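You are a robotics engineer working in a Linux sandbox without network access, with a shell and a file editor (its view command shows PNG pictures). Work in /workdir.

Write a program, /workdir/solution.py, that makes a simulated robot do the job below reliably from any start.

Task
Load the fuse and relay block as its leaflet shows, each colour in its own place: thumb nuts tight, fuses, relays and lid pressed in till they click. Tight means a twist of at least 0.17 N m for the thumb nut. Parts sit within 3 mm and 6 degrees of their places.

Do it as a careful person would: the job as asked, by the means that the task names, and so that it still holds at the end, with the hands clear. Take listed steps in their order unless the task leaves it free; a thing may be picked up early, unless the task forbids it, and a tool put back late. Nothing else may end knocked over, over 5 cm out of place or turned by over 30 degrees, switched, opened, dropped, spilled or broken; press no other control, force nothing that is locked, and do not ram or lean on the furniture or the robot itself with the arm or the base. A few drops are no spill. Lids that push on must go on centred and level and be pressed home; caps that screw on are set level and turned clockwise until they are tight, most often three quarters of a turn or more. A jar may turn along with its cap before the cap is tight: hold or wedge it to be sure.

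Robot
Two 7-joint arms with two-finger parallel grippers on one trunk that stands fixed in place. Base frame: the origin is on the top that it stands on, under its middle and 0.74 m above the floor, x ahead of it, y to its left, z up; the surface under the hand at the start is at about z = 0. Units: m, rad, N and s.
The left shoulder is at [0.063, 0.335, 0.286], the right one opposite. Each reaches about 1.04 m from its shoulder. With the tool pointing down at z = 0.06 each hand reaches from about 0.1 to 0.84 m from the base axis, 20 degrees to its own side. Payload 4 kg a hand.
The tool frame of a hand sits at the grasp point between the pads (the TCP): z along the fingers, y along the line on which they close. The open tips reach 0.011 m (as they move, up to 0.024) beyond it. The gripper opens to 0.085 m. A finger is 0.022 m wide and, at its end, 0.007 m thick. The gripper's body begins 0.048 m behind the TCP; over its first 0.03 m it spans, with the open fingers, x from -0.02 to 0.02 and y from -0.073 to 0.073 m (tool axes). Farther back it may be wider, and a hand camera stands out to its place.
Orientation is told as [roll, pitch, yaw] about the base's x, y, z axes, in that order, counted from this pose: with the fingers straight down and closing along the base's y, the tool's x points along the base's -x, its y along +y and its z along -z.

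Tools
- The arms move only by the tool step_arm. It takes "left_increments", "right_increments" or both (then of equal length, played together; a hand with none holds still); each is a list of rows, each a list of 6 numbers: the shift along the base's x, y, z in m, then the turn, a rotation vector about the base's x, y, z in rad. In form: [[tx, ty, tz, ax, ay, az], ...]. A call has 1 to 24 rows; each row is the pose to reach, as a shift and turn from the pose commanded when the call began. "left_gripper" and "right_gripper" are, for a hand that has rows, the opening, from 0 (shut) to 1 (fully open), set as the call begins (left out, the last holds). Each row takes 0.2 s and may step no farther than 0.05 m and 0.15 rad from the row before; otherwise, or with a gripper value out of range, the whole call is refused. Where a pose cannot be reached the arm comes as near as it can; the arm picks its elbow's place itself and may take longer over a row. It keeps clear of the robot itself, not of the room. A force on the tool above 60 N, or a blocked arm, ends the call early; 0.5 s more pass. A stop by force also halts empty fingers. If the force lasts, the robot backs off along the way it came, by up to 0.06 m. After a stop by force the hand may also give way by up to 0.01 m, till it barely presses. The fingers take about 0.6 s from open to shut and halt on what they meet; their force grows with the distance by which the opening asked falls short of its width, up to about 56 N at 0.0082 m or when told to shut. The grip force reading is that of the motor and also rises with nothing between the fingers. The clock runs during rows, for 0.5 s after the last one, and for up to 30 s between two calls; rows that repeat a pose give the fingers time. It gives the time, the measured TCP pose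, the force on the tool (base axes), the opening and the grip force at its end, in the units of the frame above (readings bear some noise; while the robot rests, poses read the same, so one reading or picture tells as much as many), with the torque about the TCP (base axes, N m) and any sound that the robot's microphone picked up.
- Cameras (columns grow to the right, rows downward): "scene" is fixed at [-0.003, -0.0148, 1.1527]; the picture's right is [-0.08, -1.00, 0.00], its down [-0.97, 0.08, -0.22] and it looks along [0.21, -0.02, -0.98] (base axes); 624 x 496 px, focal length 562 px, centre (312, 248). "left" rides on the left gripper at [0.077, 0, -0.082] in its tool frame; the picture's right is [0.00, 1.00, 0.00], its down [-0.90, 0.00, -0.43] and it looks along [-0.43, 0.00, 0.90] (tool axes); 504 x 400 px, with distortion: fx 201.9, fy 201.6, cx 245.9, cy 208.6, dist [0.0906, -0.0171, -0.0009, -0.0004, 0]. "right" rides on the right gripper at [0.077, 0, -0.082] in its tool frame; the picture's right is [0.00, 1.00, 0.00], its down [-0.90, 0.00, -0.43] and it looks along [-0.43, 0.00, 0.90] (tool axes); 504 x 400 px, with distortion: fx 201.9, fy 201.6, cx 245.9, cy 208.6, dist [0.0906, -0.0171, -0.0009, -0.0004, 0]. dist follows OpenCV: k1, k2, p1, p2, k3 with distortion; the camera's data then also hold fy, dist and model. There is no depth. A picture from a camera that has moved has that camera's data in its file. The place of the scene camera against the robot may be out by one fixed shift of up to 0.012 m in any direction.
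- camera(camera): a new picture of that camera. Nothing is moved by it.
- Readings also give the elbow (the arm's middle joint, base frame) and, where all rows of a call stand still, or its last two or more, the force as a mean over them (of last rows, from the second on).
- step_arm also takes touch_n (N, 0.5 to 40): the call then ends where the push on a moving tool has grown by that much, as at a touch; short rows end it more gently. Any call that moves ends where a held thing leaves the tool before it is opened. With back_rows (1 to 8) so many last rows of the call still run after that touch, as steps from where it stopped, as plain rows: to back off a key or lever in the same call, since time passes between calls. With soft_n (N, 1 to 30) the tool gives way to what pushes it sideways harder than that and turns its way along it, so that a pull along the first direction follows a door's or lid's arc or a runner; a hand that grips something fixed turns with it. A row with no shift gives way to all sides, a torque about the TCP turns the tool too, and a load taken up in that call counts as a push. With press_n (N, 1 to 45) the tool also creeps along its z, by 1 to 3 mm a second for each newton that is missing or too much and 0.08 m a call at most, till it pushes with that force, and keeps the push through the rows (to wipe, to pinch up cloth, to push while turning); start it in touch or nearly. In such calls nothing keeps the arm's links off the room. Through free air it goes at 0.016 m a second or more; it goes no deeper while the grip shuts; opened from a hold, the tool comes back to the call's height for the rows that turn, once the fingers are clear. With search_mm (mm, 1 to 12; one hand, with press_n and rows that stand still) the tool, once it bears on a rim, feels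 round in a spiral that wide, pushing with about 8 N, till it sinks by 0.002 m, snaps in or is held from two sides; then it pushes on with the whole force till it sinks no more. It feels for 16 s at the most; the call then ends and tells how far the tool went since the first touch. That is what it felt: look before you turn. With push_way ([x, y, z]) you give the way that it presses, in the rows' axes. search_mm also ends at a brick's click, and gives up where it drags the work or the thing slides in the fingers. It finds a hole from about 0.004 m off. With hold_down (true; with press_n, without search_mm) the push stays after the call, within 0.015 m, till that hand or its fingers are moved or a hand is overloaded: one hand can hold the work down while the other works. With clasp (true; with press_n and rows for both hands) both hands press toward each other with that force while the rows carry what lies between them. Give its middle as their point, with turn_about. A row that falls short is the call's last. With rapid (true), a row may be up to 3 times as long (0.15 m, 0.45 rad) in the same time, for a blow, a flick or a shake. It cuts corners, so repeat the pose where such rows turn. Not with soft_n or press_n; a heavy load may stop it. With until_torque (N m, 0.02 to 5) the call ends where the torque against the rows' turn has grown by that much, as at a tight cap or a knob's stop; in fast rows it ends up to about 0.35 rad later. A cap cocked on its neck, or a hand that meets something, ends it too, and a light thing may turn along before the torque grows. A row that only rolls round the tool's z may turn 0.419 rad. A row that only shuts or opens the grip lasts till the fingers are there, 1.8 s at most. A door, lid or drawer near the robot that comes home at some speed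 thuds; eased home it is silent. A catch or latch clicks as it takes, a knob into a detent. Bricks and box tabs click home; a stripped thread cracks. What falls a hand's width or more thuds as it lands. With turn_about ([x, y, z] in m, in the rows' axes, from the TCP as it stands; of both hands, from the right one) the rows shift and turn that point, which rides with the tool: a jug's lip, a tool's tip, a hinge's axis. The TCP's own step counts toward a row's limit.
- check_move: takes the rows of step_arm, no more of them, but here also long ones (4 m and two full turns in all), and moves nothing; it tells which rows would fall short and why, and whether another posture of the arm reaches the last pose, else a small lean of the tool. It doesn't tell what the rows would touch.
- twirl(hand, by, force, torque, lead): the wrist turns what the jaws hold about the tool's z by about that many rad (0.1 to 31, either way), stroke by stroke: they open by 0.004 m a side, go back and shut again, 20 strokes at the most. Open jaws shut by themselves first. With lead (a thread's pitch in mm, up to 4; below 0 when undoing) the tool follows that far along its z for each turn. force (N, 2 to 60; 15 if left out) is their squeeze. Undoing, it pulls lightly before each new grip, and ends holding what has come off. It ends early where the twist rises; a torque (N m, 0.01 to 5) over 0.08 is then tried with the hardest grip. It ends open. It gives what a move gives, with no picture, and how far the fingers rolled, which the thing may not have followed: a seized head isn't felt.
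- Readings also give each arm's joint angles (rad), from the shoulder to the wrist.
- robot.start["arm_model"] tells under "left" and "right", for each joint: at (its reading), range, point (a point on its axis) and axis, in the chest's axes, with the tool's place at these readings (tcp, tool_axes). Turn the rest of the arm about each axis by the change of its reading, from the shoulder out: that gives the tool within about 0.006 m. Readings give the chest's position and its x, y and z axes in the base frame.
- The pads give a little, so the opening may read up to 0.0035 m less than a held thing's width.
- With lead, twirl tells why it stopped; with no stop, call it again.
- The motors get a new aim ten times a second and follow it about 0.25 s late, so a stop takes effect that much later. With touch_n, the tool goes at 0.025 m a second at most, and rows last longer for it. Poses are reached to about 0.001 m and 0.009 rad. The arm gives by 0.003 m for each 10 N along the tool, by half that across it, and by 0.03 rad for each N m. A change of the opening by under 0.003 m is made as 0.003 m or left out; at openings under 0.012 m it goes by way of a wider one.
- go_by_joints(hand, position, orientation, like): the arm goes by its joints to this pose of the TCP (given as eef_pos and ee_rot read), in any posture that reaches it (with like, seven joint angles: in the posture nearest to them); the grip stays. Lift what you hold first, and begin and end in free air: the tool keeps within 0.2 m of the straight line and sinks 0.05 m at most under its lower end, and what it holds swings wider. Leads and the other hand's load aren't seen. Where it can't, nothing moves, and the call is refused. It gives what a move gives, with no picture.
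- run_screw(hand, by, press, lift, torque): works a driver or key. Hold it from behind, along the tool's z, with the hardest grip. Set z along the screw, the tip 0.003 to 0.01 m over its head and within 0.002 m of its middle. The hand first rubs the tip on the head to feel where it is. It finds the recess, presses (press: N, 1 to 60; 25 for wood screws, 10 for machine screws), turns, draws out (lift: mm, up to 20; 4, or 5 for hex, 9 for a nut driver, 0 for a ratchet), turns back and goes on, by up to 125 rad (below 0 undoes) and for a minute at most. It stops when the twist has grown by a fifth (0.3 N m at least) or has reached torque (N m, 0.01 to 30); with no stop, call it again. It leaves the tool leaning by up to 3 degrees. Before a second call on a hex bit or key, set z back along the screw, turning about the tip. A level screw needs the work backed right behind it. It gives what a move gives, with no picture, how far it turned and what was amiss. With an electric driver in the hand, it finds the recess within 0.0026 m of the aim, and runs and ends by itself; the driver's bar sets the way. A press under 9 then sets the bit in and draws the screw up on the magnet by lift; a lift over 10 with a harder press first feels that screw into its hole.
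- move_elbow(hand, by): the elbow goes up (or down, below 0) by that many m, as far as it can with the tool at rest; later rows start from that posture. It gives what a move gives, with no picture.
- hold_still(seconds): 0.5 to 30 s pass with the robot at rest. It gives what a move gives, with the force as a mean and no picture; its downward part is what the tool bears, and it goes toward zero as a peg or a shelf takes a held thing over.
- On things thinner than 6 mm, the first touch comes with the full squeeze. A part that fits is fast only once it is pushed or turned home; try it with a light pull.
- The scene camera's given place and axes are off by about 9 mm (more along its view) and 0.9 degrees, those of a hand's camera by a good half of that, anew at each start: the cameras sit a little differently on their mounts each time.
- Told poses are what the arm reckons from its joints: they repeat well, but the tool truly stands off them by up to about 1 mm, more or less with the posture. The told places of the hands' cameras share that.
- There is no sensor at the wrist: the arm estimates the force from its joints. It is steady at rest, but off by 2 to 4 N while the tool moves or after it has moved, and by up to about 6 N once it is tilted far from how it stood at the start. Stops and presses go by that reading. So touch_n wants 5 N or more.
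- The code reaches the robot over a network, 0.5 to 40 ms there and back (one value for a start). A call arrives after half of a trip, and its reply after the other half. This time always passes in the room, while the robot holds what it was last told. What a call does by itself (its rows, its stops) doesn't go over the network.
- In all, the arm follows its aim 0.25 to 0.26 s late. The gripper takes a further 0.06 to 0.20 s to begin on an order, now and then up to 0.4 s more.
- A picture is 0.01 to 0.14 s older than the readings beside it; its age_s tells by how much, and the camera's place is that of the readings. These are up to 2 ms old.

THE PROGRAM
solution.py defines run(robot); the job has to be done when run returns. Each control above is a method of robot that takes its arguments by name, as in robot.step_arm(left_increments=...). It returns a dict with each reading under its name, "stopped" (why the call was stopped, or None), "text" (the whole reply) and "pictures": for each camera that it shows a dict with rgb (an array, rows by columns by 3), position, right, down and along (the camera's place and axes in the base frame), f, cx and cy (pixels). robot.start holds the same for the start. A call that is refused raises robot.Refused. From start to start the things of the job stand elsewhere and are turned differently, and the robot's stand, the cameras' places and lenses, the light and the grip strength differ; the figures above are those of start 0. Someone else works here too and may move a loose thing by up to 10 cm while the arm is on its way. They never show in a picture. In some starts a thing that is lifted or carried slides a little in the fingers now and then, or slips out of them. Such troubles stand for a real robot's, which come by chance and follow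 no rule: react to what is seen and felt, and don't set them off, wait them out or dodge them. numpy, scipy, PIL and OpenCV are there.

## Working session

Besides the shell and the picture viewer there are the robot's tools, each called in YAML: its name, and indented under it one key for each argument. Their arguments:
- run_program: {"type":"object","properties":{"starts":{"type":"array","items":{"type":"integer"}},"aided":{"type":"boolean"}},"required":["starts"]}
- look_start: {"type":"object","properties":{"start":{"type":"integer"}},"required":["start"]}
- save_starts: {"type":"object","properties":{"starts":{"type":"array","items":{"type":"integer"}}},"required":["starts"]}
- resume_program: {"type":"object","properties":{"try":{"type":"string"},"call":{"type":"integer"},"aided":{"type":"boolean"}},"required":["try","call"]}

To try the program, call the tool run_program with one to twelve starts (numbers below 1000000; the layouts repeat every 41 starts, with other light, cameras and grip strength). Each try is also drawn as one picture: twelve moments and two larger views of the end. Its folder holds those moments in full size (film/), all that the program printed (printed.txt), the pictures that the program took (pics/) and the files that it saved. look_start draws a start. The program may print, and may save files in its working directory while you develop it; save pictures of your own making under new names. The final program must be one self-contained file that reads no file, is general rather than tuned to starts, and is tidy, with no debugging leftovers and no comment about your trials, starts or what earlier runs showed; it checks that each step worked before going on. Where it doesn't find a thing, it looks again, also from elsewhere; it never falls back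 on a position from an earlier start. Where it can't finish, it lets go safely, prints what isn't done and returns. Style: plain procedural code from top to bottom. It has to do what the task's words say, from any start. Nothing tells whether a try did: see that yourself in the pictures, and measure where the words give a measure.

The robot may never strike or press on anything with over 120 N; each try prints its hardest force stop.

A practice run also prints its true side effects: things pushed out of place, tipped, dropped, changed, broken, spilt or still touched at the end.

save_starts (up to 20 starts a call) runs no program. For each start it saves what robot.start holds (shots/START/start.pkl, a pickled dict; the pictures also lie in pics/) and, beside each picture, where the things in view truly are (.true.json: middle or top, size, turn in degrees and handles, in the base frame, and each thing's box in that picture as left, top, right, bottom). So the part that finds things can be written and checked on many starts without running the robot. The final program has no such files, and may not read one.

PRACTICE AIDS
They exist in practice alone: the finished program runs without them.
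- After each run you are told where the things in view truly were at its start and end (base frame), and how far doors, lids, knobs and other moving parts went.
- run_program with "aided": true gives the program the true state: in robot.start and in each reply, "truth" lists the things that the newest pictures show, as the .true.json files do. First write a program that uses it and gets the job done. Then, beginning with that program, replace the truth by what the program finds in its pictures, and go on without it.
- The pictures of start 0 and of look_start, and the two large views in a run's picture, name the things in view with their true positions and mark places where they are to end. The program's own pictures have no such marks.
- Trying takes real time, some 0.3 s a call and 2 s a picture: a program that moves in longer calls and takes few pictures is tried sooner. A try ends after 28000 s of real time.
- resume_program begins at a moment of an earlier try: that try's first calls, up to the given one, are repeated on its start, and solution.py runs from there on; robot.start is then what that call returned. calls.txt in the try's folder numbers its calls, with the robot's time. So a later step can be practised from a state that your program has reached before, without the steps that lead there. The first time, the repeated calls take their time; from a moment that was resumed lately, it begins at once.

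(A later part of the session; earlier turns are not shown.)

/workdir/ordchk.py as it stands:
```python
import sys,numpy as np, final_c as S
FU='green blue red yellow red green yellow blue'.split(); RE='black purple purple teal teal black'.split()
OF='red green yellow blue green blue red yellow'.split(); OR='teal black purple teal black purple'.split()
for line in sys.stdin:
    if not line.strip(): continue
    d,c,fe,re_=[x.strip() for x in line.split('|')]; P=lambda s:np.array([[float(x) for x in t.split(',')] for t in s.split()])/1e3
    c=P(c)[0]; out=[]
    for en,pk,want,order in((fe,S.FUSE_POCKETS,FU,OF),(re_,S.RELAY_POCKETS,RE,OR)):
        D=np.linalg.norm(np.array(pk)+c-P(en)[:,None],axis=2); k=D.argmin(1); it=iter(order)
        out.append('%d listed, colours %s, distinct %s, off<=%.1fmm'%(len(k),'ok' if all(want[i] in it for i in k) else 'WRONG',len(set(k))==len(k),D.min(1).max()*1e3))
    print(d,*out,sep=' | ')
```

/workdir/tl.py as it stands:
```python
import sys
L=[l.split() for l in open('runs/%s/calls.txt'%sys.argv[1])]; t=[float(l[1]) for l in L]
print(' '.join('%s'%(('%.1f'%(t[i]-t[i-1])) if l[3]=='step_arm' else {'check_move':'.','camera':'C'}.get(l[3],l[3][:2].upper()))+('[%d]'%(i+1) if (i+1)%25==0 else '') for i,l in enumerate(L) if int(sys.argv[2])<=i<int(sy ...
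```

```bash
cd /workdir
python3 ordchk.py <<'F'
1036|325,60|274,161 320,161 274,105 274,77 274,133 320,133 320,105 320,77|276,20 276,-30 325,20 325,-30 374,20 374,-30
1037|325,160|320,205 320,261 274,205 320,233 274,233 274,177 274,261 320,177|276,120 276,70 374,70 325,70 374,120 325,121
1038|325,160|320,205 320,261 274,205 320,233 273,233 274,177 274,261 320,177|276,120 374,120 374,70 325,70 276,70 325,120
1039|325,60|320,105 274,133 320,77 320,133 320,161 274,77 274,161 274,105|325,-30 374,20 325,20 276,20 276,-30 374,-30
1040|325,160|320,205 320,261 274,205 320,233 274,233 274,177 274,261 320,177|276,120 374,70 325,70 374,120 325,120
1042|325,60|320,105 320,161 274,105 320,133 274,133 274,77 274,161 320,77|276,20 276,-30 374,-30 325,-30 374,20 325,20
1043|325,10|274,111 274,83 274,55 320,83 320,111 274,27 320,55 320,27|276,-30 276,-80 325,-30 325,-80 374,-29 374,-80
1044|325,-40|320,5 320,61 274,5 320,33 274,33 274,-23 274,61 320,-23|276,-80 276,-130 374,-130 325,-129 374,-80 325,-80
1045|325,160|274,261 274,233 274,205 320,233 320,261 274,177 320,205 320,177|325,70 374,120 374,70 276,120 276,70 325,120
1053|325,-140|274,-39 320,-39 320,-123 274,-123 274,-67 320,-67 320,-95 274,-95|325,-230 276,-230 325,-180 276,-180 374,-179 374,-229
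1056|325,-140|274,-39 274,-67 320,-123 320,-67 320,-39 274,-123 320,-95 274,-95|325,-230 276,-230 325,-180 276,-180 374,-180 374,-230
1058|325,60|274,161 320,161 274,133 321,133 274,105|276,20 374,20 325,20 325,-30 276,-30 374,-30
F
python3 - <<'F'
from PIL import Image, ImageDraw
import glob
fs=sorted(glob.glob('/workdir/runs/061_*/film/11_*.png'))
ims=[Image.open(f) for f in fs]; w,h=ims[0].size; print(w,h)
W=Image.new('RGB',(4*w,3*h))
for k,(f,im) in enumerate(zip(fs,ims)):
    im=im.convert('RGB'); ImageDraw.Draw(im).text((5,5),f.split('/')[-3],fill=(255,0,0)); W.paste(im,(k%4*w,k//4*h))
W.save('/workdir/v/end061.png')
F
python3 tl.py 061_start1044 120 983; cat runs/061_start1044/pics/*.json | head -c 600
```

```text
1036 | 8 listed, colours ok, distinct True, off<=0.0mm | 6 listed, colours ok, distinct True, off<=0.3mm
1037 | 8 listed, colours ok, distinct True, off<=0.0mm | 6 listed, colours ok, distinct True, off<=0.7mm
1038 | 8 listed, colours ok, distinct True, off<=1.0mm | 6 listed, colours ok, distinct True, off<=0.3mm
1039 | 8 listed, colours ok, distinct True, off<=0.0mm | 6 listed, colours ok, distinct True, off<=0.3mm
1040 | 8 listed, colours ok, distinct True, off<=0.0mm | 5 listed, colours ok, distinct True, off<=0.3mm
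1042 | 8 listed, colours ok, distinct True, off<=0.0mm | 6 listed, colours ok, distinct True, off<=0.3mm
1043 | 8 listed, colours ok, distinct True, off<=0.0mm | 6 listed, colours ok, distinct True, off<=0.7mm
1044 | 8 listed, colours ok, distinct True, off<=0.0mm | 6 listed, colours ok, distinct True, off<=0.7mm
1045 | 8 listed, colours ok, distinct True, off<=0.0mm | 6 listed, colours ok, distinct True, off<=0.3mm
1053 | 8 listed, colours ok, distinct True, off<=0.0mm | 6 listed, colours ok, distinct True, off<=0.7mm
1056 | 8 listed, colours ok, distinct True, off<=0.0mm | 6 listed, colours ok, distinct True, off<=0.3mm
1058 | 5 listed, colours ok, distinct True, off<=1.0mm | 6 listed, colours ok, distinct True, off<=0.3mm
640 400
3.3 1.1 1.3 1.0 .[125] 5.2 0.9 2.2 2.7 1.4 1.1 . 2.0 C 0.8 3.3 1.2 1.3 0.9 . 4.8 2.8 2.7 1.0 1.7 16.8 1.7 0.7 1.2 .[150] 5.0 2.7 3.4 1.2 1.1 C . 4.9 1.6 C 0.8 3.3 1.2 1.3 0.9 . 4.7 2.8 1.5 1.7 0.7 TW 0.8 TW 0.7[175] TW 0.7 TW 0.7 TW 1.1 1.1 . 5.4 2.0 . 5.4 2.3 C 0.8 4.1 1.1 2.1 1.0 . 2.3 3.3 1.0 1.1 C[200] . 6.1 0.9 . 5.4 1.3 C 0.8 3.4 1.1 1.3 1.0 . 3.3 2.7 2.1 1.7 0.8 TW 0.8 TW 0.7 TW 0.7 TW[225] 0.7 TW 0.9 1.2 . 2.3 C 1.8 3.3 1.1 1.4 0.9 . 3.3 3.3 1.0 1.1 C . 5.2 . 6.2 C 1.0 3.3[250] 1.6 1.3 1.0 . 5.4 2.4 4.1 1.5 0.8 1.8 1.1 . 1.5 2.9 2.6 2.6 0.7 0.8 0.9 . 5.3 0.7 GO . 0.7[275] . 5.3 2.3 C 1.0 3.3 1.1 1.3 1.0 . 5.3 3.6 3.3 0.9 1.2 C . 5.4 2.0 C 1.0 3.3 1.7 1.3 0.9[300] . 3.3 1.2 . 5.3 0.9 C . 4.1 C . 3.7 C . 2.2 C . 2.9 C . 3.5 C . 4.0 .[325] 5.5 2.1 C 1.8 3.3 1.6 1.4 0.9 . 4.7 3.3 3.4 1.1 1.1 C . 5.4 2.1 C 1.0 3.4 1.6 1.3 1.0 .[350] 4.3 2.0 3.5 1.5 0.8 0.7 1.4 1.2 . 1.4 2.8 2.5 0.8 0.7 0.9 . 3.5 C 1.1 3.5 1.6 1.3 1.0 . 1.7[375] 1.1 . 4.3 C . 4.5 C . 5.3 4.4 C . 3.2 C . 4.5 C . 5.3 4.6 C . 3.1 C 1.0[400] 3.3 1.1 1.4 0.9 . 5.0 3.3 1.0 1.1 C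 . 2.9 C 1.1 3.3 1.1 1.4 0.9 . 4.9 2.0 3.5 1.5 0.8 1.8[425] 1.1 . 1.6 2.7 2.6 2.5 0.7 0.8 0.9 . 5.1 . 6.1 2.5 C 1.0 3.4 1.1 1.5 1.7 . 5.5 3.1 3.3 1.1[450] 1.3 C . 3.5 C 1.2 3.3 1.1 1.5 1.7 . 4.5 2.0 3.4 2.1 1.5 1.1 . 2.0 2.7 2.5 2.5 0.8 0.7 0.9[475] . 4.7 2.6 3.5 4.9 0.8 1.1 . 1.0 C . 4.5 1.3 C . 2.3 C . 4.0 C . 4.9 2.1 C .[500] 3.1 C . 1.6 C 1.1 3.3 1.6 1.4 0.9 . 5.1 3.3 1.1 1.2 C . 4.3 . 6.1 C 1.8 3.3 1.1 1.4[525] 0.9 . 4.7 2.0 3.5 1.8 1.2 . 1.5 2.8 2.6 0.7 1.0 . 5.4 2.9 C 1.0 3.4 1.1 1.3 1.0 . 2.7 3.3[550] 1.0 1.1 C . 2.5 C 1.0 3.3 1.2 1.3 0.9 . 5.4 1.9 3.8 1.5 0.7 1.4 1.1 . 1.3 2.5 2.6 2.5 0.7[575] 0.8 0.9 . 3.5 C 0.9 3.4 0.9 1.3 1.0 . 1.7 1.2 . 4.1 C . 4.3 1.4 C . 3.9 C . 1.3[600] C . 3.1 C . 4.4 3.7 C . 5.4 4.6 . 4.9 C 1.7 3.4 1.3 1.3 1.0 . 3.5 3.8 0.9 1.2 C[625] . 2.5 C 1.0 3.4 1.6 1.3 0.9 . 4.9 1.5 2.0 3.6 1.8 0.7 0.7 1.0 1.1 . 1.3 2.7 2.5 2.6 0.7 0.7[650] 1.0 . 2.9 C 1.0 3.3 1.7 1.3 0.9 . 5.1 3.4 0.9 1.1 C . 5.4 2.9 C 0.9 3.4 1.1 1.3 1.0 .[675] 4.9 1.5 1.8 3.8 1.6 0.7 0.9 1.2 . 1.3 2.8 2.5 2.6 0.7 0.7 0.9 . 5.1 . 3.0 C 1.0 3.3 1.1 1.3[700] 1.0 . 5.1 4.1 2.1 3.4 1.9 1.0 1.1 . 2.9 2.8 2.5 2.5 2.6 2.5 0.7 0.8 0.9 . 3.7 C 0.8 3.4 1.6[725] 1.5 1.1 . 5.1 1.7 3.3 1.0 1.9 C . 5.3 2.5 C 1.0 3.3 1.1 1.3 1.0 . 5.5 0.8 2.1 3.1 1.6 0.7[750] 1.4 1.2 . 1.3 2.7 2.5 2.6 2.5 0.7 0.8 0.9 . 3.5 C . 5.0 C . 3.2 C . 3.9 . 6.1 1.3[775] C 1.7 3.4 1.1 1.3 1.0 . 3.5 3.4 0.9 1.1 C . 2.8 C 0.9 3.3 1.2 1.3 1.0 . 5.3 0.7 2.1 3.2[800] 1.1 1.1 . 1.3 2.7 2.8 2.5 2.5 0.8 0.7 0.7 1.0 . 5.9 . 4.1 C 1.6 3.4 1.1 1.3 1.0 . 4.2 2.2[825] 3.1 1.8 0.9 1.2 . 1.4 2.6 2.5 2.6 2.5 2.5 0.8 0.7 0.9 . 3.7 . 6.1 1.3 C 0.9 3.4 1.9 1.3 0.9[850] . 2.5 3.8 0.9 1.1 C . 2.8 C 0.9 3.4 1.1 1.3 1.0 . 5.3 2.3 3.3 1.5 0.7 0.7 1.5 1.1 . 1.3[875] 2.4 2.5 2.5 2.6 2.5 2.5 0.7 0.8 0.7 0.7 1.0 . 3.5 C 1.0 3.4 1.1 1.3 1.1 1.1 . 2.1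 C . 3.5[900] C . 2.9 C . 4.9 1.4 C . 3.6 C . 3.0 C . 6.1 0.9 . 4.5 C 1.0 3.3 1.2 1.3 0.9[925] . 3.4 3.4 0.9 1.1 C . 3.4 C 1.0 3.4 1.1 1.3 1.0 . 4.7 2.1 3.1 1.6 0.9 1.1 . 1.3 2.6 2.6[950] 2.5 2.5 2.6 0.7 0.7 1.0 . 4.2 . 4.7 C 0.8 3.4 1.1 1.4 0.9 . 2.8 3.7 2.6 2.5 2.5 2.5 0.8 0.7[975] 2.0 1.1 . 5.4 0.8 GO . 0.7
{"position": [0.4601, 0.071, 0.3873], "right": [0.0003, 1.0, -0.0002], "down": [0.9023, -0.0003, 0.431], "along": [0.431, -0.0004, -0.9023], "f": 201.9, "cx": 245.9, "cy": 208.6, "fy": 201.6, "dist": [0.0906, -0.0171, -0.0009, -0.0004, 0], "model": "radial", "age_s": 0.018}{"position": [0.3711, -0.3068, 0.4118], "right": [-0.003, 1.0, 0.0001], "down": [0.9022, 0.0028, 0.4313], "along": [0.4313, 0.0014, -0.9021], "f": 201.9, "cx": 245.9, "cy": 208.6, "fy": 201.6, "dist": [0.0906, -0.0171, -0.0009, -0.0004, 0], "model": "radial", "age_s": 0.053}{"position": [0.0294, 0.1805, 1.0746], "right": [-0
```

View /workdir/v/end061.png

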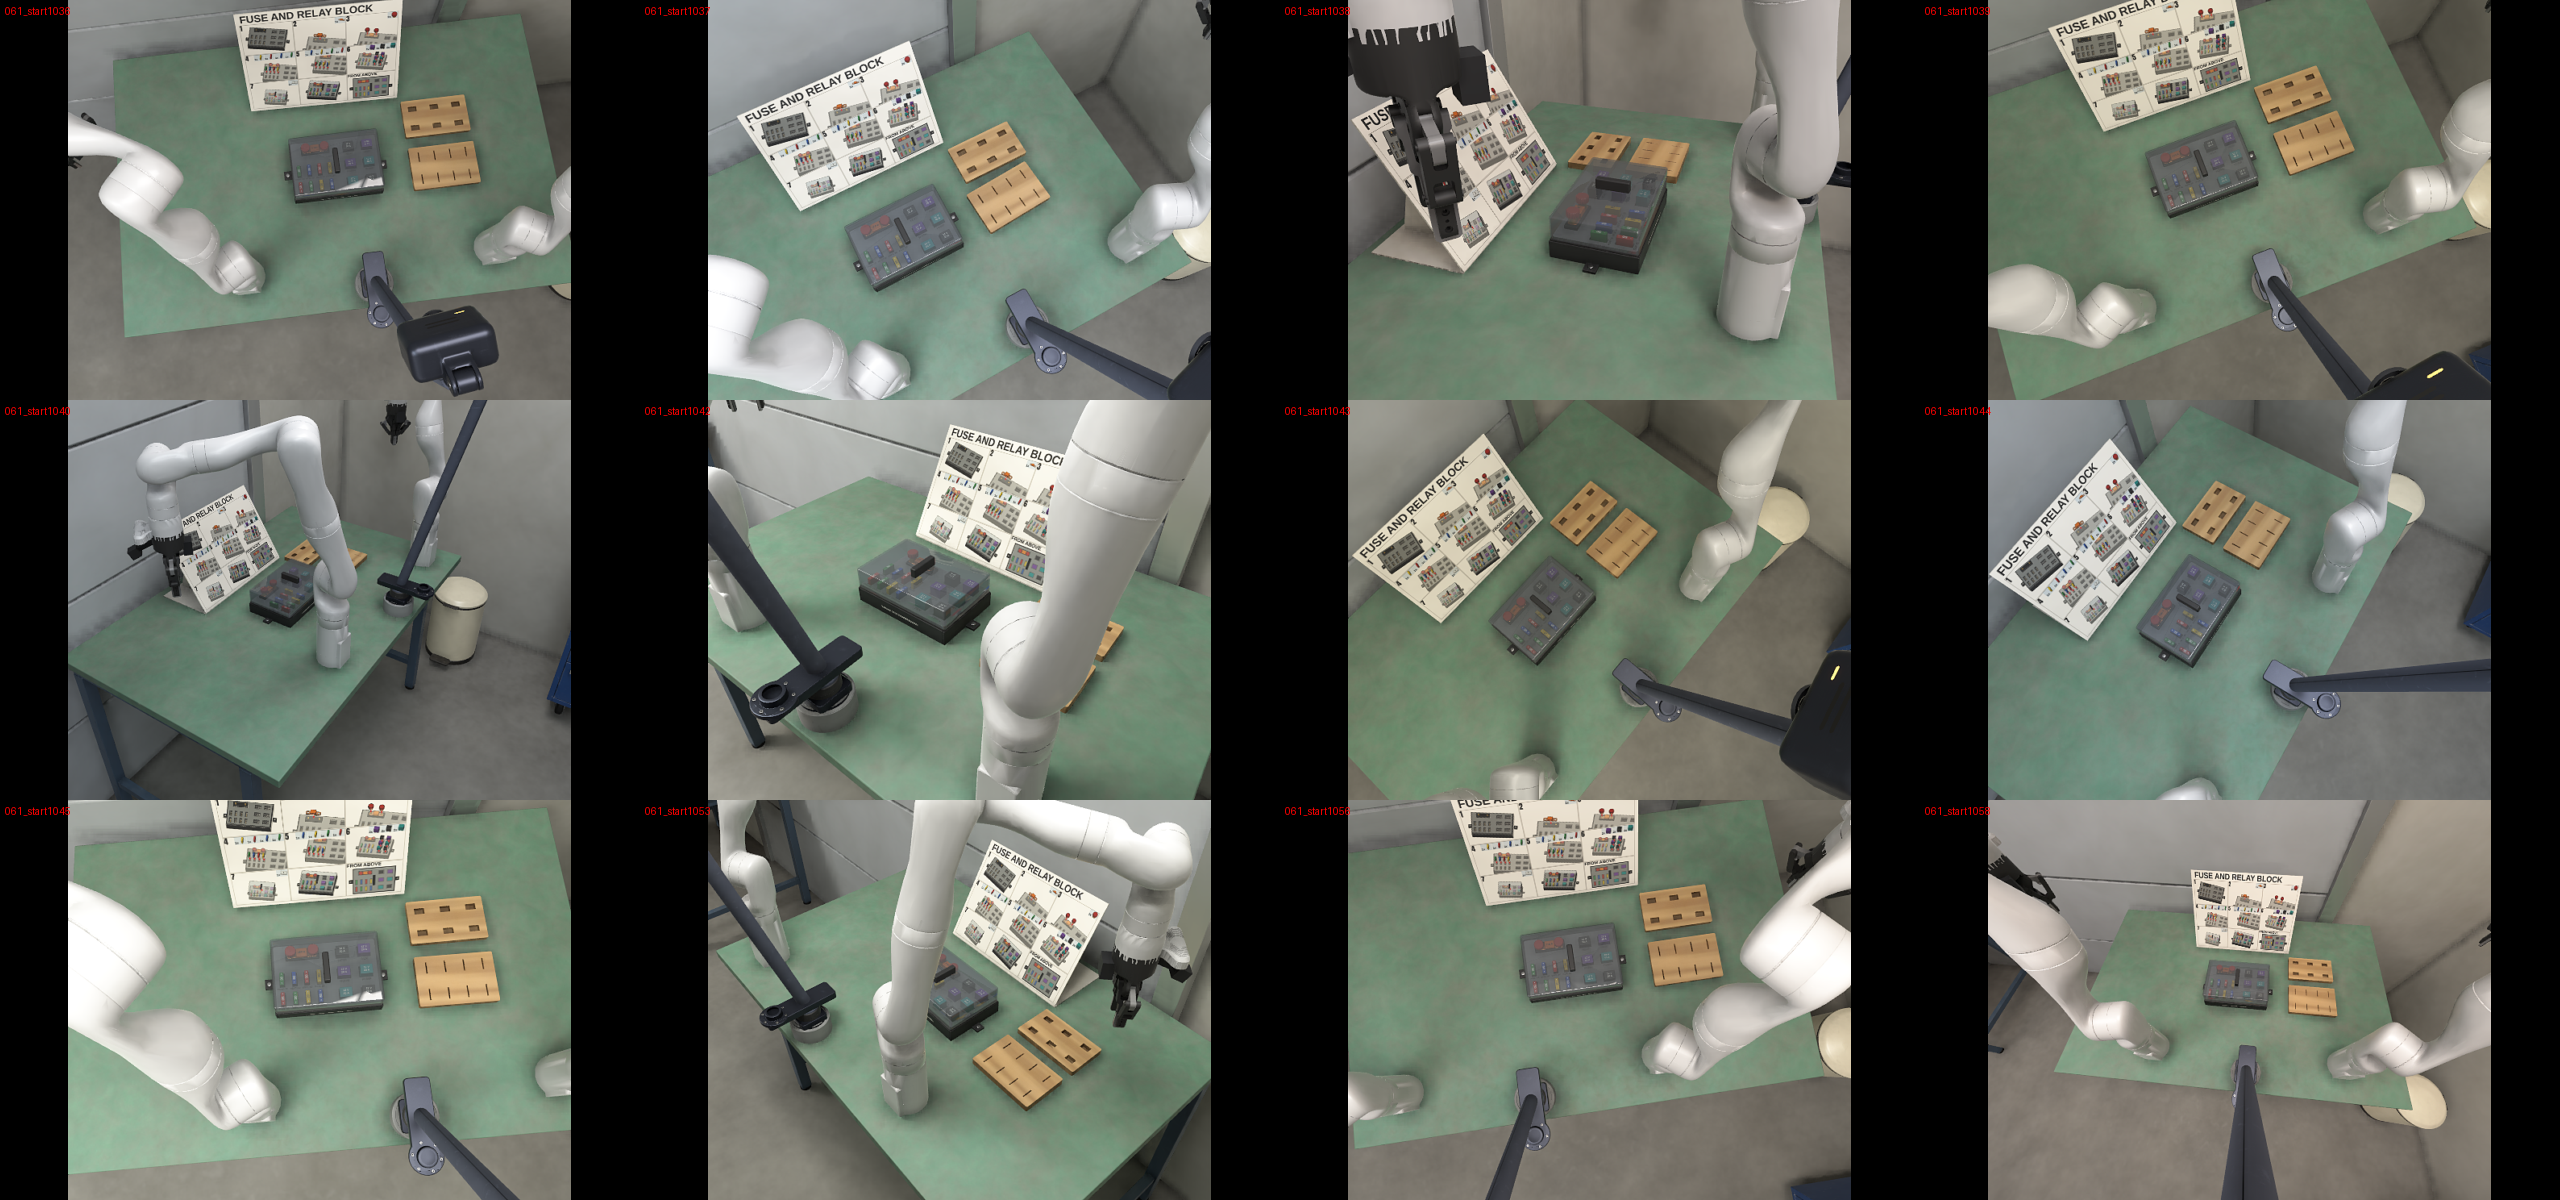

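```bash
cd /workdir && cmp solution.py final_c.py && echo SAME && python3 -m py_compile solution.py && echo COMPILES && wc -l solution.py && echo "--- file access / debug / truth:" && grep -nE "open\(|pickle|imwrite|imread|np\.load|np\.save|truth|DEBUG|debug|import " solution.py; echo "--- comments about trials:"; grep -niE "trial|earlier run|start [0-9]|seen in|tries" solution.py; echo "--- runs:"; ls -d */ | head -50
```

```text
SAME
COMPILES
2040 solution.py
--- file access / debug / truth:
7:import contextlib
8:import functools
9:import itertools
10:import re
12:import cv2
13:import numpy as np
14:from scipy.linalg import block_diag
15:from scipy.optimize import least_squares, linear_sum_assignment
16:from scipy.spatial.transform import Rotation
--- comments about trials:
1740:    awkward = plan["gap"] < 0.008 or (plan["endwise"] and part["kind"] == "fuse") or part["tries"] > 6
1741:    if awkward and part["tries"] % 3 and support_at(part["pose"][0]) < DECK_Z and nudge(robot, part):
1900:        part, plans = max(options, key=lambda option: (option[1][0]["value"] if option[1] else -9) - option[0]["tries"]
1902:        part["tries"] += 1
1903:        if part["tries"] == 1 and kind != "lid" and may_lean(part, part["pose"]):
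1954:    added = [{"kind": kind, "colour": colour, "pose": None, "tries": 0, "dropped": False, "laid_out": False, "done": False}
--- runs:
__pycache__/
pics/
runs/
sets/
shots/
src/
start0/
v/
```

```bash
cd /workdir && ls runs | tail -30; d=$(ls -d runs/*1044* | tail -1); echo $d; ls $d; echo; cat $d/printed.txt; echo; head -c 3500 $d/calls.txt
```

```text
059_start400
059_start401
059_start402
059_start403
059_start404
059_start405
060_start1024
060_start1025
060_start1026
060_start1027
060_start1028
060_start1029
060_start1030
060_start1031
060_start1032
060_start1033
060_start1034
060_start1035
061_start1036
061_start1037
061_start1038
061_start1039
061_start1040
061_start1042
061_start1043
061_start1044
061_start1045
061_start1053
061_start1056
061_start1058
runs/061_start1044
calls.txt
film
film.png
pics
printed.txt
solution.py

The block is loaded and its lid is on.

1 0.1 s check_move
2 5.2 s step_arm
3 7.9 s step_arm
4 8.0 s check_move
5 13.3 s step_arm
6 16.9 s step_arm
7 16.9 s camera
8 18.6 s check_move
9 23.9 s step_arm
10 27.7 s step_arm
11 27.7 s camera
12 29.7 s check_move
13 32.6 s step_arm
14 32.6 s camera
15 34.5 s check_move
16 36.9 s step_arm
17 36.9 s camera
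18 38.9 s check_move
19 41.8 s step_arm
20 41.8 s camera
21 43.8 s check_move
22 46.6 s step_arm
23 46.7 s camera
24 48.6 s check_move
25 51.8 s step_arm
26 51.8 s camera
27 53.6 s check_move
28 56.2 s step_arm
29 56.3 s camera
30 58.3 s check_move
31 61.5 s step_arm
32 61.5 s camera
33 63.9 s check_move
34 69.2 s step_arm
35 69.3 s check_move
36 74.4 s step_arm
37 78.1 s step_arm
38 78.2 s camera
39 79.8 s check_move
40 83.2 s step_arm
41 83.2 s camera
42 84.8 s check_move
43 87.4 s step_arm
44 87.4 s camera
45 89.1 s check_move
46 91.8 s step_arm
47 91.8 s camera
48 93.5 s check_move
49 96.5 s step_arm
50 96.5 s camera
51 98.2 s check_move
52 100.5 s step_arm
53 100.5 s camera
54 102.0 s check_move
55 105.3 s step_arm
56 105.3 s camera
57 107.0 s check_move
58 109.4 s step_arm
59 109.4 s camera
60 111.1 s check_move
61 115.3 s step_arm
62 116.6 s check_move
63 121.9 s step_arm
64 123.2 s step_arm
65 123.3 s camera
66 123.3 s check_move
67 127.9 s step_arm
68 127.9 s camera
69 128.0 s check_move
70 131.5 s step_arm
71 131.5 s camera
72 131.6 s check_move
73 136.3 s step_arm
74 136.3 s camera
75 136.4 s check_move
76 141.1 s step_arm
77 142.5 s step_arm
78 142.5 s camera
79 142.5 s check_move
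80 147.3 s step_arm
81 147.3 s camera
82 147.3 s check_move
83 150.7 s step_arm
84 150.7 s camera
85 150.7 s check_move
86 152.7 s step_arm
87 152.7 s check_move
88 156.7 s step_arm
89 156.7 s camera
90 156.7 s check_move
91 160.5 s step_arm
92 160.5 s camera
93 160.5 s check_move
94 162.6 s step_arm
95 162.7 s camera
96 162.7 s check_move
97 165.0 s step_arm
98 165.0 s camera
99 165.1 s check_move
100 167.9 s step_arm
101 168.0 s camera
102 168.0 s check_move
103 171.0 s step_arm
104 171.0 s camera
105 171.1 s check_move
106 173.9 s step_arm
107 174.0 s camera
108 174.0 s check_move
109 179.4 s step_arm
110 205.1 s check_move
111 210.2 s step_arm
112 213.1 s step_arm
113 213.1 s camera
114 214.3 s check_move
115 219.5 s step_arm
116 222.0 s step_arm
117 222.1 s check_move
118 226.3 s step_arm
119 226.3 s camera
120 227.2 s step_arm
121 230.5 s step_arm
122 231.6 s step_arm
123 232.9 s step_arm
124 233.9 s step_arm
125 233.9 s check_move
126 239.1 s step_arm
127 240.0 s step_arm
128 242.2 s step_arm
129 244.9 s step_arm
130 246.3 s step_arm
131 247.4 s step_arm
132 247.6 s check_move
133 249.6 s step_arm
134 249.6 s camera
135 250.4 s step_arm
136 253.7 s step_arm
137 254.9 s step_arm
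138 256.2 s step_arm
139 257.1 s step_arm
140 257.2 s check_move
141 262.0 s step_arm
142 264.8 s step_arm
143 267.5 s step_arm
144 268.5 s step_arm
145 270.2 s step_arm
146 287.0 s step_arm
147 288.7 s step_arm
148 289.4 s step_arm
149 290.6 s step_arm
150 291.8 s check_move
151 296.8 s step_arm
152 299.5 s step_arm
153 302.9 s step_arm
154 304.1 s step_arm
155 305.2 s step_arm
156 305.2 s camera
157 305.4 s check_move
158 310.3 s step_arm
159 311.9 s step_arm
160 311.9 s camera
161 312.7 s step_arm
162 316.0 s step_arm
163 317.2 s step_arm
164 318.5 s step_arm
165 319.4 s step_arm
166 319.5 s check_move
167 324.2 s step_arm
168 327.0 s step_arm
169 328.5 s step_arm
170 330.2 s step_arm
171 330.9 s step_arm
172 379.9 s twirl
173 380.7 s step_arm
174 439.1 s twi
```

```bash
cd /workdir && sed -n 1560,2040p solution.py
```

```text
        quality[hand] *= ramp(length(ways - ways[k]), 0, 0.8)
        if len(views) < count and reach_out(robot, hand, pick_out(poses[hand], k), FULL_OPENING):
            views.append(snap(robot, hand))
    return views


def find_again(part, views):
    """Finds a small thing that may have been shoved a little; if the views don't show it, it is left where it was."""
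    known, part["pose"] = part["pose"], None
    search([part], views, known[0], (0.06, 0.06), (0.009, 0.02))
    if not part["pose"] or length(part["pose"][0] - known[0]) < 0.004:
        part["pose"] = known


def look_closer(robot, part):
    """Takes a close look at a thing and, if it has fallen, at what it may have hit."""
    views = close_ups(robot, part["pose"][0], 3)
    for other in others_near(part, part["pose"][0], 0.08 * part["dropped"], 0):
        if not other["done"] and other["kind"] not in SEARCH_HEIGHTS:
            find_again(other, views)
    pose, _, fill = fit_thing(part, views, part_boxes(part)[0][0])
    if fill > 0.3:
        part["pose"] = pose
    elif fill < -0.1:
        lose(part, part["pose"][0])


def look_for(robot, part):
    """Looks for a thing that isn't where it was: close by, and then all over the top."""
    heights = SEARCH_HEIGHTS.get(part["kind"], (0.009, 0.02, 0.03, 0.054, 0.07, 0.085, 0.098))
    near, unsure = part.pop("near", None), part["dropped"]
    if near is not None and part["kind"] == "lid":
        views = close_ups(robot, near * [1, 1, 0] + 0.08 * Z, 5, (0.27, 0.32))
        propped = lid_by_handle(part, views, near)
        if propped and propped[0][2] > PROPPED_LID_Z:
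            part["pose"] = propped
        else:
            search([part], views, near, (0.28, 0.28), heights)
    elif near is not None:
        near = near * [1, 1, 0] + (support_at(near) + 0.015) * Z
        search([part], close_ups(robot, near, 3), near, (0.17, 0.17), heights)
    if not part["pose"]:
        for hand in HANDS:
            park(robot, hand)
        middle, unsure = block["left"][0] + TOP_MIDDLE, True
        search([part], survey(robot, middle, (0.36, 0.66), 0.006), middle, (0.39, 0.59), heights, FAINT)
    if part["pose"] and unsure and part["kind"] != "lid":
        look_closer(robot, part)


def still_there(part, view):
    """Checks a thing's pose in a close view, and improves it. A poor view doesn't count against a
    thing that has been looked for once and found in the same place."""
    pose, fill = refit(part, view, part["pose"])
    if part["kind"] == "lid" and hard_to_read(part) and fill > 0.04:
        return True
    if part["kind"] in PLUGS and abs(pose[1][2, 2]) < 0.8:
        end_for_end, other_fill = refit(part, view, chain(pose, (PIN_LENGTH * Z, UPSIDE_DOWN)))
        if other_fill > max(fill + 0.12, 0.45):
            part["pose"] = end_for_end
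            return False
    shift, angle = gap_between(pose, part["pose"])
    doubted = part.pop("doubted", None)
    if fill > 0.04 and shift < 0.005 + spread_for(part["kind"])[0] / 20 and angle < 0.25:
        part["pose"] = pose
    elif doubted is None or length(doubted - part["pose"][0]) > 0.005:
        part["doubted"] = part["pose"][0]
        lose(part, part["pose"][0])
    return part["pose"] is not None


def rise(robot, hand, height, width=None):
    return go_straight(robot, hand, shifted(tool_pose(hand), height * Z), width, pace=0.02)


def lower(robot, hand, goal, pace=0.003):
    """Lowers the hand to the goal, or till it touches something. Gives how far it stayed above the goal."""
    go_straight(robot, hand, goal, pace=pace, touch_n=7)
    return tool_pose(hand)[0][2] - goal[0][2]


def still_held(robot, hand):
    """Checks the grip. If the thing is gone, it is marked as lost and the hand is drawn up."""
    if -0.0045 < opening(hand) - held[hand]["width"] < 0.004:
        return True
    lose(held.pop(hand)["part"], tool_pose(hand)[0], dropped=True)
    rise(robot, hand, HOVER, opening(hand) + 0.015)
    return False


def take(robot, part, plan):
    """Goes over a thing, looks at it again, and lifts it. Tells whether it is in the hand."""
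    hand, wide, goal = plan["hand"], plan["width"] + 2 * plan["gap"], tools_for(part["pose"], plan)
    if not reach_out(robot, hand, shifted(goal, HOVER * Z), wide, goal) or not still_there(part, snap(robot, hand)):
        return False
    goal = tools_for(part["pose"], plan)
    setbacks.append((hand, goal))
    if room((goal[0][None], goal[1][None]), wide, obstacles(part))[0] < -0.001:
        return False
    go_straight(robot, hand, shifted(goal, HOVER * Z))
    if lower(robot, hand, goal) > 0.003:
        rise(robot, hand, HOVER)
        lose(part, part["pose"][0])
        return False
    if now["stopped"]:
        rise(robot, hand, 0.001)
    set_fingers(robot, hand, 0)
    position, rotation = invert((plan["position"], plan["rotation"]))
    position = position + (goal[0] - tool_pose(hand)[0]) @ goal[1] * [1, 0, 1]
    held[hand] = {"part": part, "pose": (position, rotation), "width": plan["width"],
                  "lay": plan["spot"][1] if "spot" in plan else part["pose"][1]}
    part.update(dropped=hard_to_read(part), pose=None, laid_out=False)
    if not still_held(robot, hand):
        return False
    if go_straight(robot, hand, shifted(tool_pose(hand), 0.012 * Z), pace=0.004, touch_n=25) and still_held(robot, hand):
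        let_go(robot, hand, plan["gap"])
        lose(part, part["pose"][0], dropped=True)
    if hand in held:
        rise(robot, hand, HOVER - 0.012)
        if still_held(robot, hand):
            setbacks.pop()
    return hand in held


def carry(robot, hand, goal, height):
    """Takes the held thing to so high over the tool pose given. Tells whether it got there."""
    there = travel(robot, hand, shifted(goal, height * Z), None, goal)
    return still_held(robot, hand) and there


def let_go(robot, hand, gap):
    """Opens the fingers and draws them up; the thing is taken to be where the hand had it."""
    entry = held.pop(hand)
    entry["part"]["pose"] = chain(tool_pose(hand), entry["pose"])
    set_fingers(robot, hand, opening(hand) + 2 * gap)
    rise(robot, hand, HOVER)


def set_down(robot, hand, spot):
    """Lays the held thing on the top and sees how it has come to lie. Tells whether the hand is empty."""
    part, goal = held[hand]["part"], chain(spot, invert(held[hand]["pose"]))
    if not carry(robot, hand, goal, HOVER):
        return hand not in held
    lower(robot, hand, shifted(goal, 0.0003 * Z))
    let_go(robot, hand, 0.006)
    part["dropped"] |= length(spot[1][2] * [0, 1, 1] if part["kind"] in PLUGS else spot[1][2, :2]) > 0.1
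    part["pose"] = spot
    if part["dropped"]:
        lose(part, spot[0])
    else:
        still_there(part, snap(robot, hand))
    part["laid_out"] = True
    return True


def put_aside(robot, hand):
    """Lays the held thing on a free spot, turned as near to its usual way as the grip allows."""
    entry = held[hand]
    part, grip = entry["part"], dict(zip(("position", "rotation"), invert(entry["pose"])))
    points = bare_spots(part)
    spot, yaws = combinations(np.arange(len(points)), np.arange(12) * np.pi / 6)
    poses = resting(part["kind"], points[spot, 0], points[spot, 1], about_z(yaws) @ entry["lay"])
    tools = tools_for(poses, grip)
    cost = (strain(hand, tools) + 3 * length(poses[0] - tool_pose(hand)[0])
            + tightness(room(tools, entry["width"] + 0.012, obstacles())))
    for k in np.argsort(cost)[:40:8]:
        if hand in held:
            set_down(robot, hand, pick_out(poses, k))
    if hand in held:
        lower(robot, hand, shifted(tool_pose(hand), -tool_pose(hand)[0][2] * Z))
        let_go(robot, hand, 0.006)
        lose(part, part["pose"][0], dropped=True)


def lay_out(robot, part, seat):
    """Moves a thing to where it can be taken for fitting; where the grip would be awkward, it is first
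    pushed clear. Tells whether there was a way to try."""
    plan = staging_plan(part, seat)
    if not plan:
        return False
    awkward = plan["gap"] < 0.008 or (plan["endwise"] and part["kind"] == "fuse") or part["tries"] > 6
    if awkward and part["tries"] % 3 and support_at(part["pose"][0]) < DECK_Z and nudge(robot, part):
        return True
    if take(robot, part, plan) and not set_down(robot, plan["hand"], plan["spot"]):
        put_aside(robot, plan["hand"])
    return True


def nudge(robot, part):
    """Pushes a thing that no grip can take toward open space. Tells whether there was a way to try."""
    plan = nudge_plan(part)
    if plan:
        hand, start, stroke = plan
        if reach_out(robot, hand, shifted(start, HOVER * Z), 0.0, start):
            if lower(robot, hand, start) < 0.002:
                go_straight(robot, hand, shifted(start, stroke), pace=0.003, touch_n=9)
            way = tool_pose(hand)[0] - start[0]
            go_straight(robot, hand, shifted(tool_pose(hand), -0.003 * unit(stroke)))
            rise(robot, hand, HOVER)
            lose(part, part["pose"][0] + way, dropped=True)
            setbacks.append((hand, start))
    return bool(plan)


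# ---------------------------------------------------------------- fitting things into the block

def seat_pose(frame, place_in_block, height, flip=0.0):
    x, y, yaw = place_in_block
    return chain(frame, (np.array([x, y, height]), about_z(yaw + flip)))


def push(robot, hand, home):
    """Presses down ever harder, giving way sideways so that nothing jams, till something has
    snapped in with the tool at the height given. Tells whether it has."""
    for force in (15, 24, 32, 39, 45, None):
        if force:
            step(robot, hand, np.zeros((10, 6)), press_n=force, soft_n=2, push_way=[0, 0, -1])
        else:
            step(robot, hand, np.outer(np.arange(1, 4) * -0.001, [0, 0, 1, 0, 0, 0]))
        proud = tool_pose(hand)[0][2] - home
        if now["snapped"] and abs(proud) < 0.003:
            return True
        if now["stopped"] or proud < -0.003:
            break
    return False


def ease_off(robot, hand):
    """Takes the push off the tool."""
    for _ in range(4):
        force = now[hand + "_contact_force"][2]
        if force > 5:
            step(robot, hand, [[0, 0, force / 3200, 0, 0, 0]])


def press_in(robot, hand, part, home):
    """Presses a fuse, relay or lid that stands in its place home with the shut fingertips, if need be
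    with the other hand too. Tells whether it has snapped in."""
    top = home[0] + (part_outline(part["kind"])[:, 2].max() + tip_reach(0) - 0.001) * Z
    for hand in (hand, OTHER[hand], hand):
        tools = np.array([top] * 2), home[1] @ about_z(np.array([0, np.pi])) @ TOOL_DOWN
        cost = strain(hand, tools) + 0.2 * length(turn_of(tools[1] @ tool_pose(hand)[1].T))
        goal = pick_out(tools, cost.argmin())
        if np.isfinite(cost.min()) and reach_out(robot, hand, shifted(goal, 0.03 * Z), 0.0, goal):
            proud = lower(robot, hand, shifted(goal, -0.007 * Z)) - 0.007
            stands = now["stopped"] and -0.002 < proud < 0.011
            done = stands and push(robot, hand, top[2])
            ease_off(robot, hand)
            rise(robot, hand, 0.03)
            if done or not stands:
                return bool(done)
    return False


def tighten(robot, hand, height):
    """Runs the held thumb nut down its stud till, after two turns or more, the twist has twice risen to the torque
    asked. Each round begins at this height, which keeps the fingertips off the main fuse. Tells whether it is tight."""
    start, wide = tool_pose(hand)[0] * [1, 1, 0] + height * Z, held[hand]["width"] + 0.012
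    rolled = stops = misses = 0
    for _ in range(12):
        rolled += note(robot.twirl(hand=hand, by=12, force=15, torque=NUT_TORQUE, lead=NUT_PITCH_MM)).get("fingers rolled", 0)
        stops = stops + 1 if rolled > 4 * np.pi and "rose to the torque" in (now["stopped"] or "") else 0
        misses = misses + 1 if opening(hand) < 0.012 else 0
        if stops == 2 or misses == 3:
            break
        if misses:
            set_fingers(robot, hand, wide)
        lower(robot, hand, (start, tool_pose(hand)[1]))
    return stops == 2


def feel_way_in(robot, hand, goal):
    """Lowers the held thing into its place, feeling round where it bears on a rim. Pins are pushed on
    into their contacts, and a nut is let centre itself on its stud. Tells whether the thing is in."""
    kind = held[hand]["part"]["kind"]

    def short():
        return tool_pose(hand)[0][2] - goal[0][2]

    def settle():
        if kind == "thumb nut":
            step(robot, hand, np.zeros((6, 6)), press_n=7, soft_n=2)
        elif kind in PLUGS and 0.0015 < short() < 0.008:
            go_straight(robot, hand, shifted(tool_pose(hand), -(short() + 0.004) * Z), pace=0.0015, touch_n=13)

    if lower(robot, hand, shifted(goal, (ENTRY[kind] + 0.006) * Z)) > 0.002:
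        return False
    lower(robot, hand, goal, 0.0015)
    settle()
    if short() > (0.0022 if kind == "thumb nut" else 0.003):
        step(robot, hand, np.zeros((2, 6)), press_n=9, search_mm=4, push_way=[0, 0, -1])
        settle()
    return short() < 0.0035 or now["snapped"]


def set_in(robot, hand, place_in_block, flip):
    """Takes the held thing to its place in the block and makes it fast there. Tells whether it is."""
    part = held[hand]["part"]
    kind = part["kind"]
    home = seat_pose(block[hand], place_in_block, HOME_Z[kind], flip)
    pressed = chain(home, invert(held[hand]["pose"]))
    goal, height = shifted(pressed, (LET_GO_Z[kind] - HOME_Z[kind]) * Z), HOVER + (0.02 if kind == "lid" else 0)
    if not carry(robot, hand, goal, height):
        return False
    now["snapped"] = False
    if not feel_way_in(robot, hand, goal):
        setbacks.append((hand, goal))
        ease_off(robot, hand)
        rise(robot, hand, height)
        still_held(robot, hand)
        return False
    if not still_held(robot, hand):
        return False
    done = kind == "main fuse" or (kind == "lid" and push(robot, hand, pressed[0][2]))
    ease_off(robot, hand)
    if kind == "thumb nut":
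        done = tighten(robot, hand, goal[0][2])
    let_go(robot, hand, 0.02 if kind == "lid" else 0.0035)
    if kind in PLUGS or (kind == "lid" and not (done and now["snapped"])):
        done = press_in(robot, hand, part, home)
    if done:
        part.update(pose=home, done=True, hand=hand, place=place_in_block)
    else:
        lose(part, home[0], dropped=True)
    return done


def fit_one(robot, kind, colour, place_in_block):
    """Fits a thing of this kind and colour at this place. Tells whether it is fast there."""
    seat = seat_pose(block["left"], place_in_block, LET_GO_Z[kind])
    good = grips(kind)["value"].max() - (4.2 if kind == "fuse" else 2.2)
    setbacks.clear()
    for _ in range(40):
        loose = [part for part in parts if (part["kind"], part["colour"]) == (kind, colour) and not part["done"]]
        for part in loose:
            if not part["pose"] and ("near" in part or not any(other["pose"] for other in loose)):
                look_for(robot, part)
        options = [(part, direct_plans(part, seat)) for part in loose if part["pose"]]
        if not options:
            continue
        part, plans = max(options, key=lambda option: (option[1][0]["value"] if option[1] else -9) - option[0]["tries"]
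                          + 20 * (option[0]["laid_out"] or option[0]["dropped"]))
        part["tries"] += 1
        if part["tries"] == 1 and kind != "lid" and may_lean(part, part["pose"]):
            look_closer(robot, part)
            continue
        if hard_to_read(part):
            plans = []
            stirred.append(part["pose"][0])
        if (not plans or plans[0]["value"] < good - 1.5 * part["laid_out"]) and lay_out(robot, part, seat):
            continue
        if not plans:
            if not nudge(robot, part):
                make_room(robot, part)
        elif take(robot, part, plans[0]):
            if set_in(robot, plans[0]["hand"], place_in_block, plans[0]["turn"]):
                return True
            if plans[0]["hand"] in held:
                put_aside(robot, plans[0]["hand"])
    return False


def all_still_home(robot):
    """Presses once more on the fuses and relays that may have been loosened, and fits anew any that has come out.
    Tells whether all are home."""
    doubtful = [part for part in parts if part["done"] and part["kind"] in PLUGS
                and any(length((part["pose"][0] - spot)[:2]) < 0.045 for spot in stirred)]
    stirred.clear()
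    for part in doubtful:
        now["snapped"] = True
        if not press_in(robot, part["hand"], part, part["pose"]):
            part["done"] = False
            lose(part, part["pose"][0], dropped=True)
            if not fit_one(robot, part["kind"], part["colour"], part["place"]):
                undone.insert(0, f"{part['colour']} {part['kind']}")
                return False
    return True


def make_room(robot, part):
    """Moves the nearest loose neighbour of a thing that can't be got at; without one, the thing is seen afresh."""
    others = [other for other in parts if other is not part and other["pose"] and not other["done"]
              and other["kind"] != "rack" and length(other["pose"][0] - part["pose"][0]) < 0.06 + spread_for(other["kind"])[0]]
    for other in sorted(others, key=lambda other: length(other["pose"][0] - part["pose"][0])):
        if lay_out(robot, other, seat_pose(block["left"], (0, 0, 0), LET_GO_Z[other["kind"]] + 0.06)) or nudge(robot, other):
            if not other["pose"]:
                look_for(robot, other)
            return
    lose(part, part["pose"][0])


# ---------------------------------------------------------------- the job

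def add_parts(sorts):
    added = [{"kind": kind, "colour": colour, "pose": None, "tries": 0, "dropped": False, "laid_out": False, "done": False}
             for kind, colour in sorts]
    parts.extend(added)
    return added


def find_and_calibrate(robot):
    """Finds the block and calibrates both hands' cameras on it. Gives the pictures taken, or None."""
    views = [view_of(name, picture) for name, picture in robot.start["pictures"].items()]
    fixtures["unseen"] = [box(flat_pose(0.75, 0, 0), (0, 0, 0), (0.25, 0.8, 0.15))]
    for hand in HANDS:
        park(robot, hand)
    guess = find_block(views + [snap(robot, "scene")])
    if guess is None:
        guess = find_block(survey(robot, 0.3 * X, (0.15, 0.4), 0.02))
    if guess is None:
        return None
    del fixtures["unseen"]
    set_block_boxes(guess)
    set_leaflet_boxes(usual_board(guess))
    fixtures["wall"] = [box(guess, TOP_MIDDLE + (TOP_HALF[0] + 0.1) * X, (0.1, 1, 1))]
    views = []
    for hand in HANDS:
        taken = calibrate(robot, hand, guess) or calibrate(robot, hand, guess)
        park(robot, hand)
        if not taken:
            return None
        views += taken
    rotation = Rotation.from_matrix([block[hand][1] for hand in HANDS]).mean().as_matrix()
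    block.update({hand: (block[hand][0], rotation) for hand in HANDS})
    set_block_boxes(block["left"])
    return views


def take_stock(robot, views):
    """Finds racks, lid, leaflet and parts. Gives the leaflet's colours, or None."""
    middle = block["left"][0] + TOP_MIDDLE
    views = views + survey(robot, middle, (0.36, 0.66), 0.006)
    board = find_leaflet(views)
    for kind, colour, count in (("rack", "wood", 2), ("lid", "grey", 1)):
        search(add_parts([(kind, colour)] * count), views, middle, (0.39, 0.59), SEARCH_HEIGHTS[kind])
    small = ([("main fuse", "orange")] + [("thumb nut", "red")] * 2 + [("fuse", colour) for colour in FUSE_COLOURS * 2]
             + [("relay", colour) for colour in RELAY_COLOURS * 2])
    search(add_parts(small), views, middle, (0.39, 0.59), (0.009, 0.02), FAINT)
    return read_leaflet(robot, board)


def load_block(robot):
    """Goes through the leaflet's steps, striking each off the list of what is undone."""
    views = find_and_calibrate(robot)
    colours = views and take_stock(robot, views)
    if not colours:
        print("The leaflet could not be read." if views else "The block was not found.")
        return
    steps = ([("main fuse", "orange", (*np.mean(STUDS, 0), np.pi / 2))] + [("thumb nut", "red", (*stud, 0)) for stud in STUDS]
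             + [("fuse", colour, (*pocket, np.pi / 2)) for colour, pocket in zip(colours, FUSE_POCKETS)]
             + [("relay", colour, (*pocket, 0)) for colour, pocket in zip(colours[len(FUSE_POCKETS):], RELAY_POCKETS)]
             + [("lid", "grey", (0, 0, np.pi / 2))])
    undone[:] = [f"{colour} {kind}" for kind, colour, _ in steps]
    for kind, colour, place_in_block in steps:
        if not (all_still_home(robot) and fit_one(robot, kind, colour, place_in_block)):
            return
        undone.pop(0)


def withdraw(robot):
    """Lays down whatever the hands still hold, and takes them away."""
    for hand in list(held):
        put_aside(robot, hand)
    for hand in HANDS:
        park(robot, hand)


def run(robot):
    for state in (now, shoulder, mount, white, block, fixtures, parts, setbacks, stirred, held):
        state.clear()
    undone[:] = ["the whole job"]
    note(robot.start)
    for hand in HANDS:
        points = robot.start["arm_model"][hand]["point"]
        shoulder[hand] = np.array([*points[0][:2], points[1][2]]) + robot.start["chest position"]
    for stage in (load_block, withdraw):
        try:
            stage(robot)
        except Exception as trouble:
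            print(f"Gave up on {stage.__name__}: {trouble!r}")
    print("Not done: " + ", ".join(undone) if undone else "The block is loaded and its lid is on.")
```

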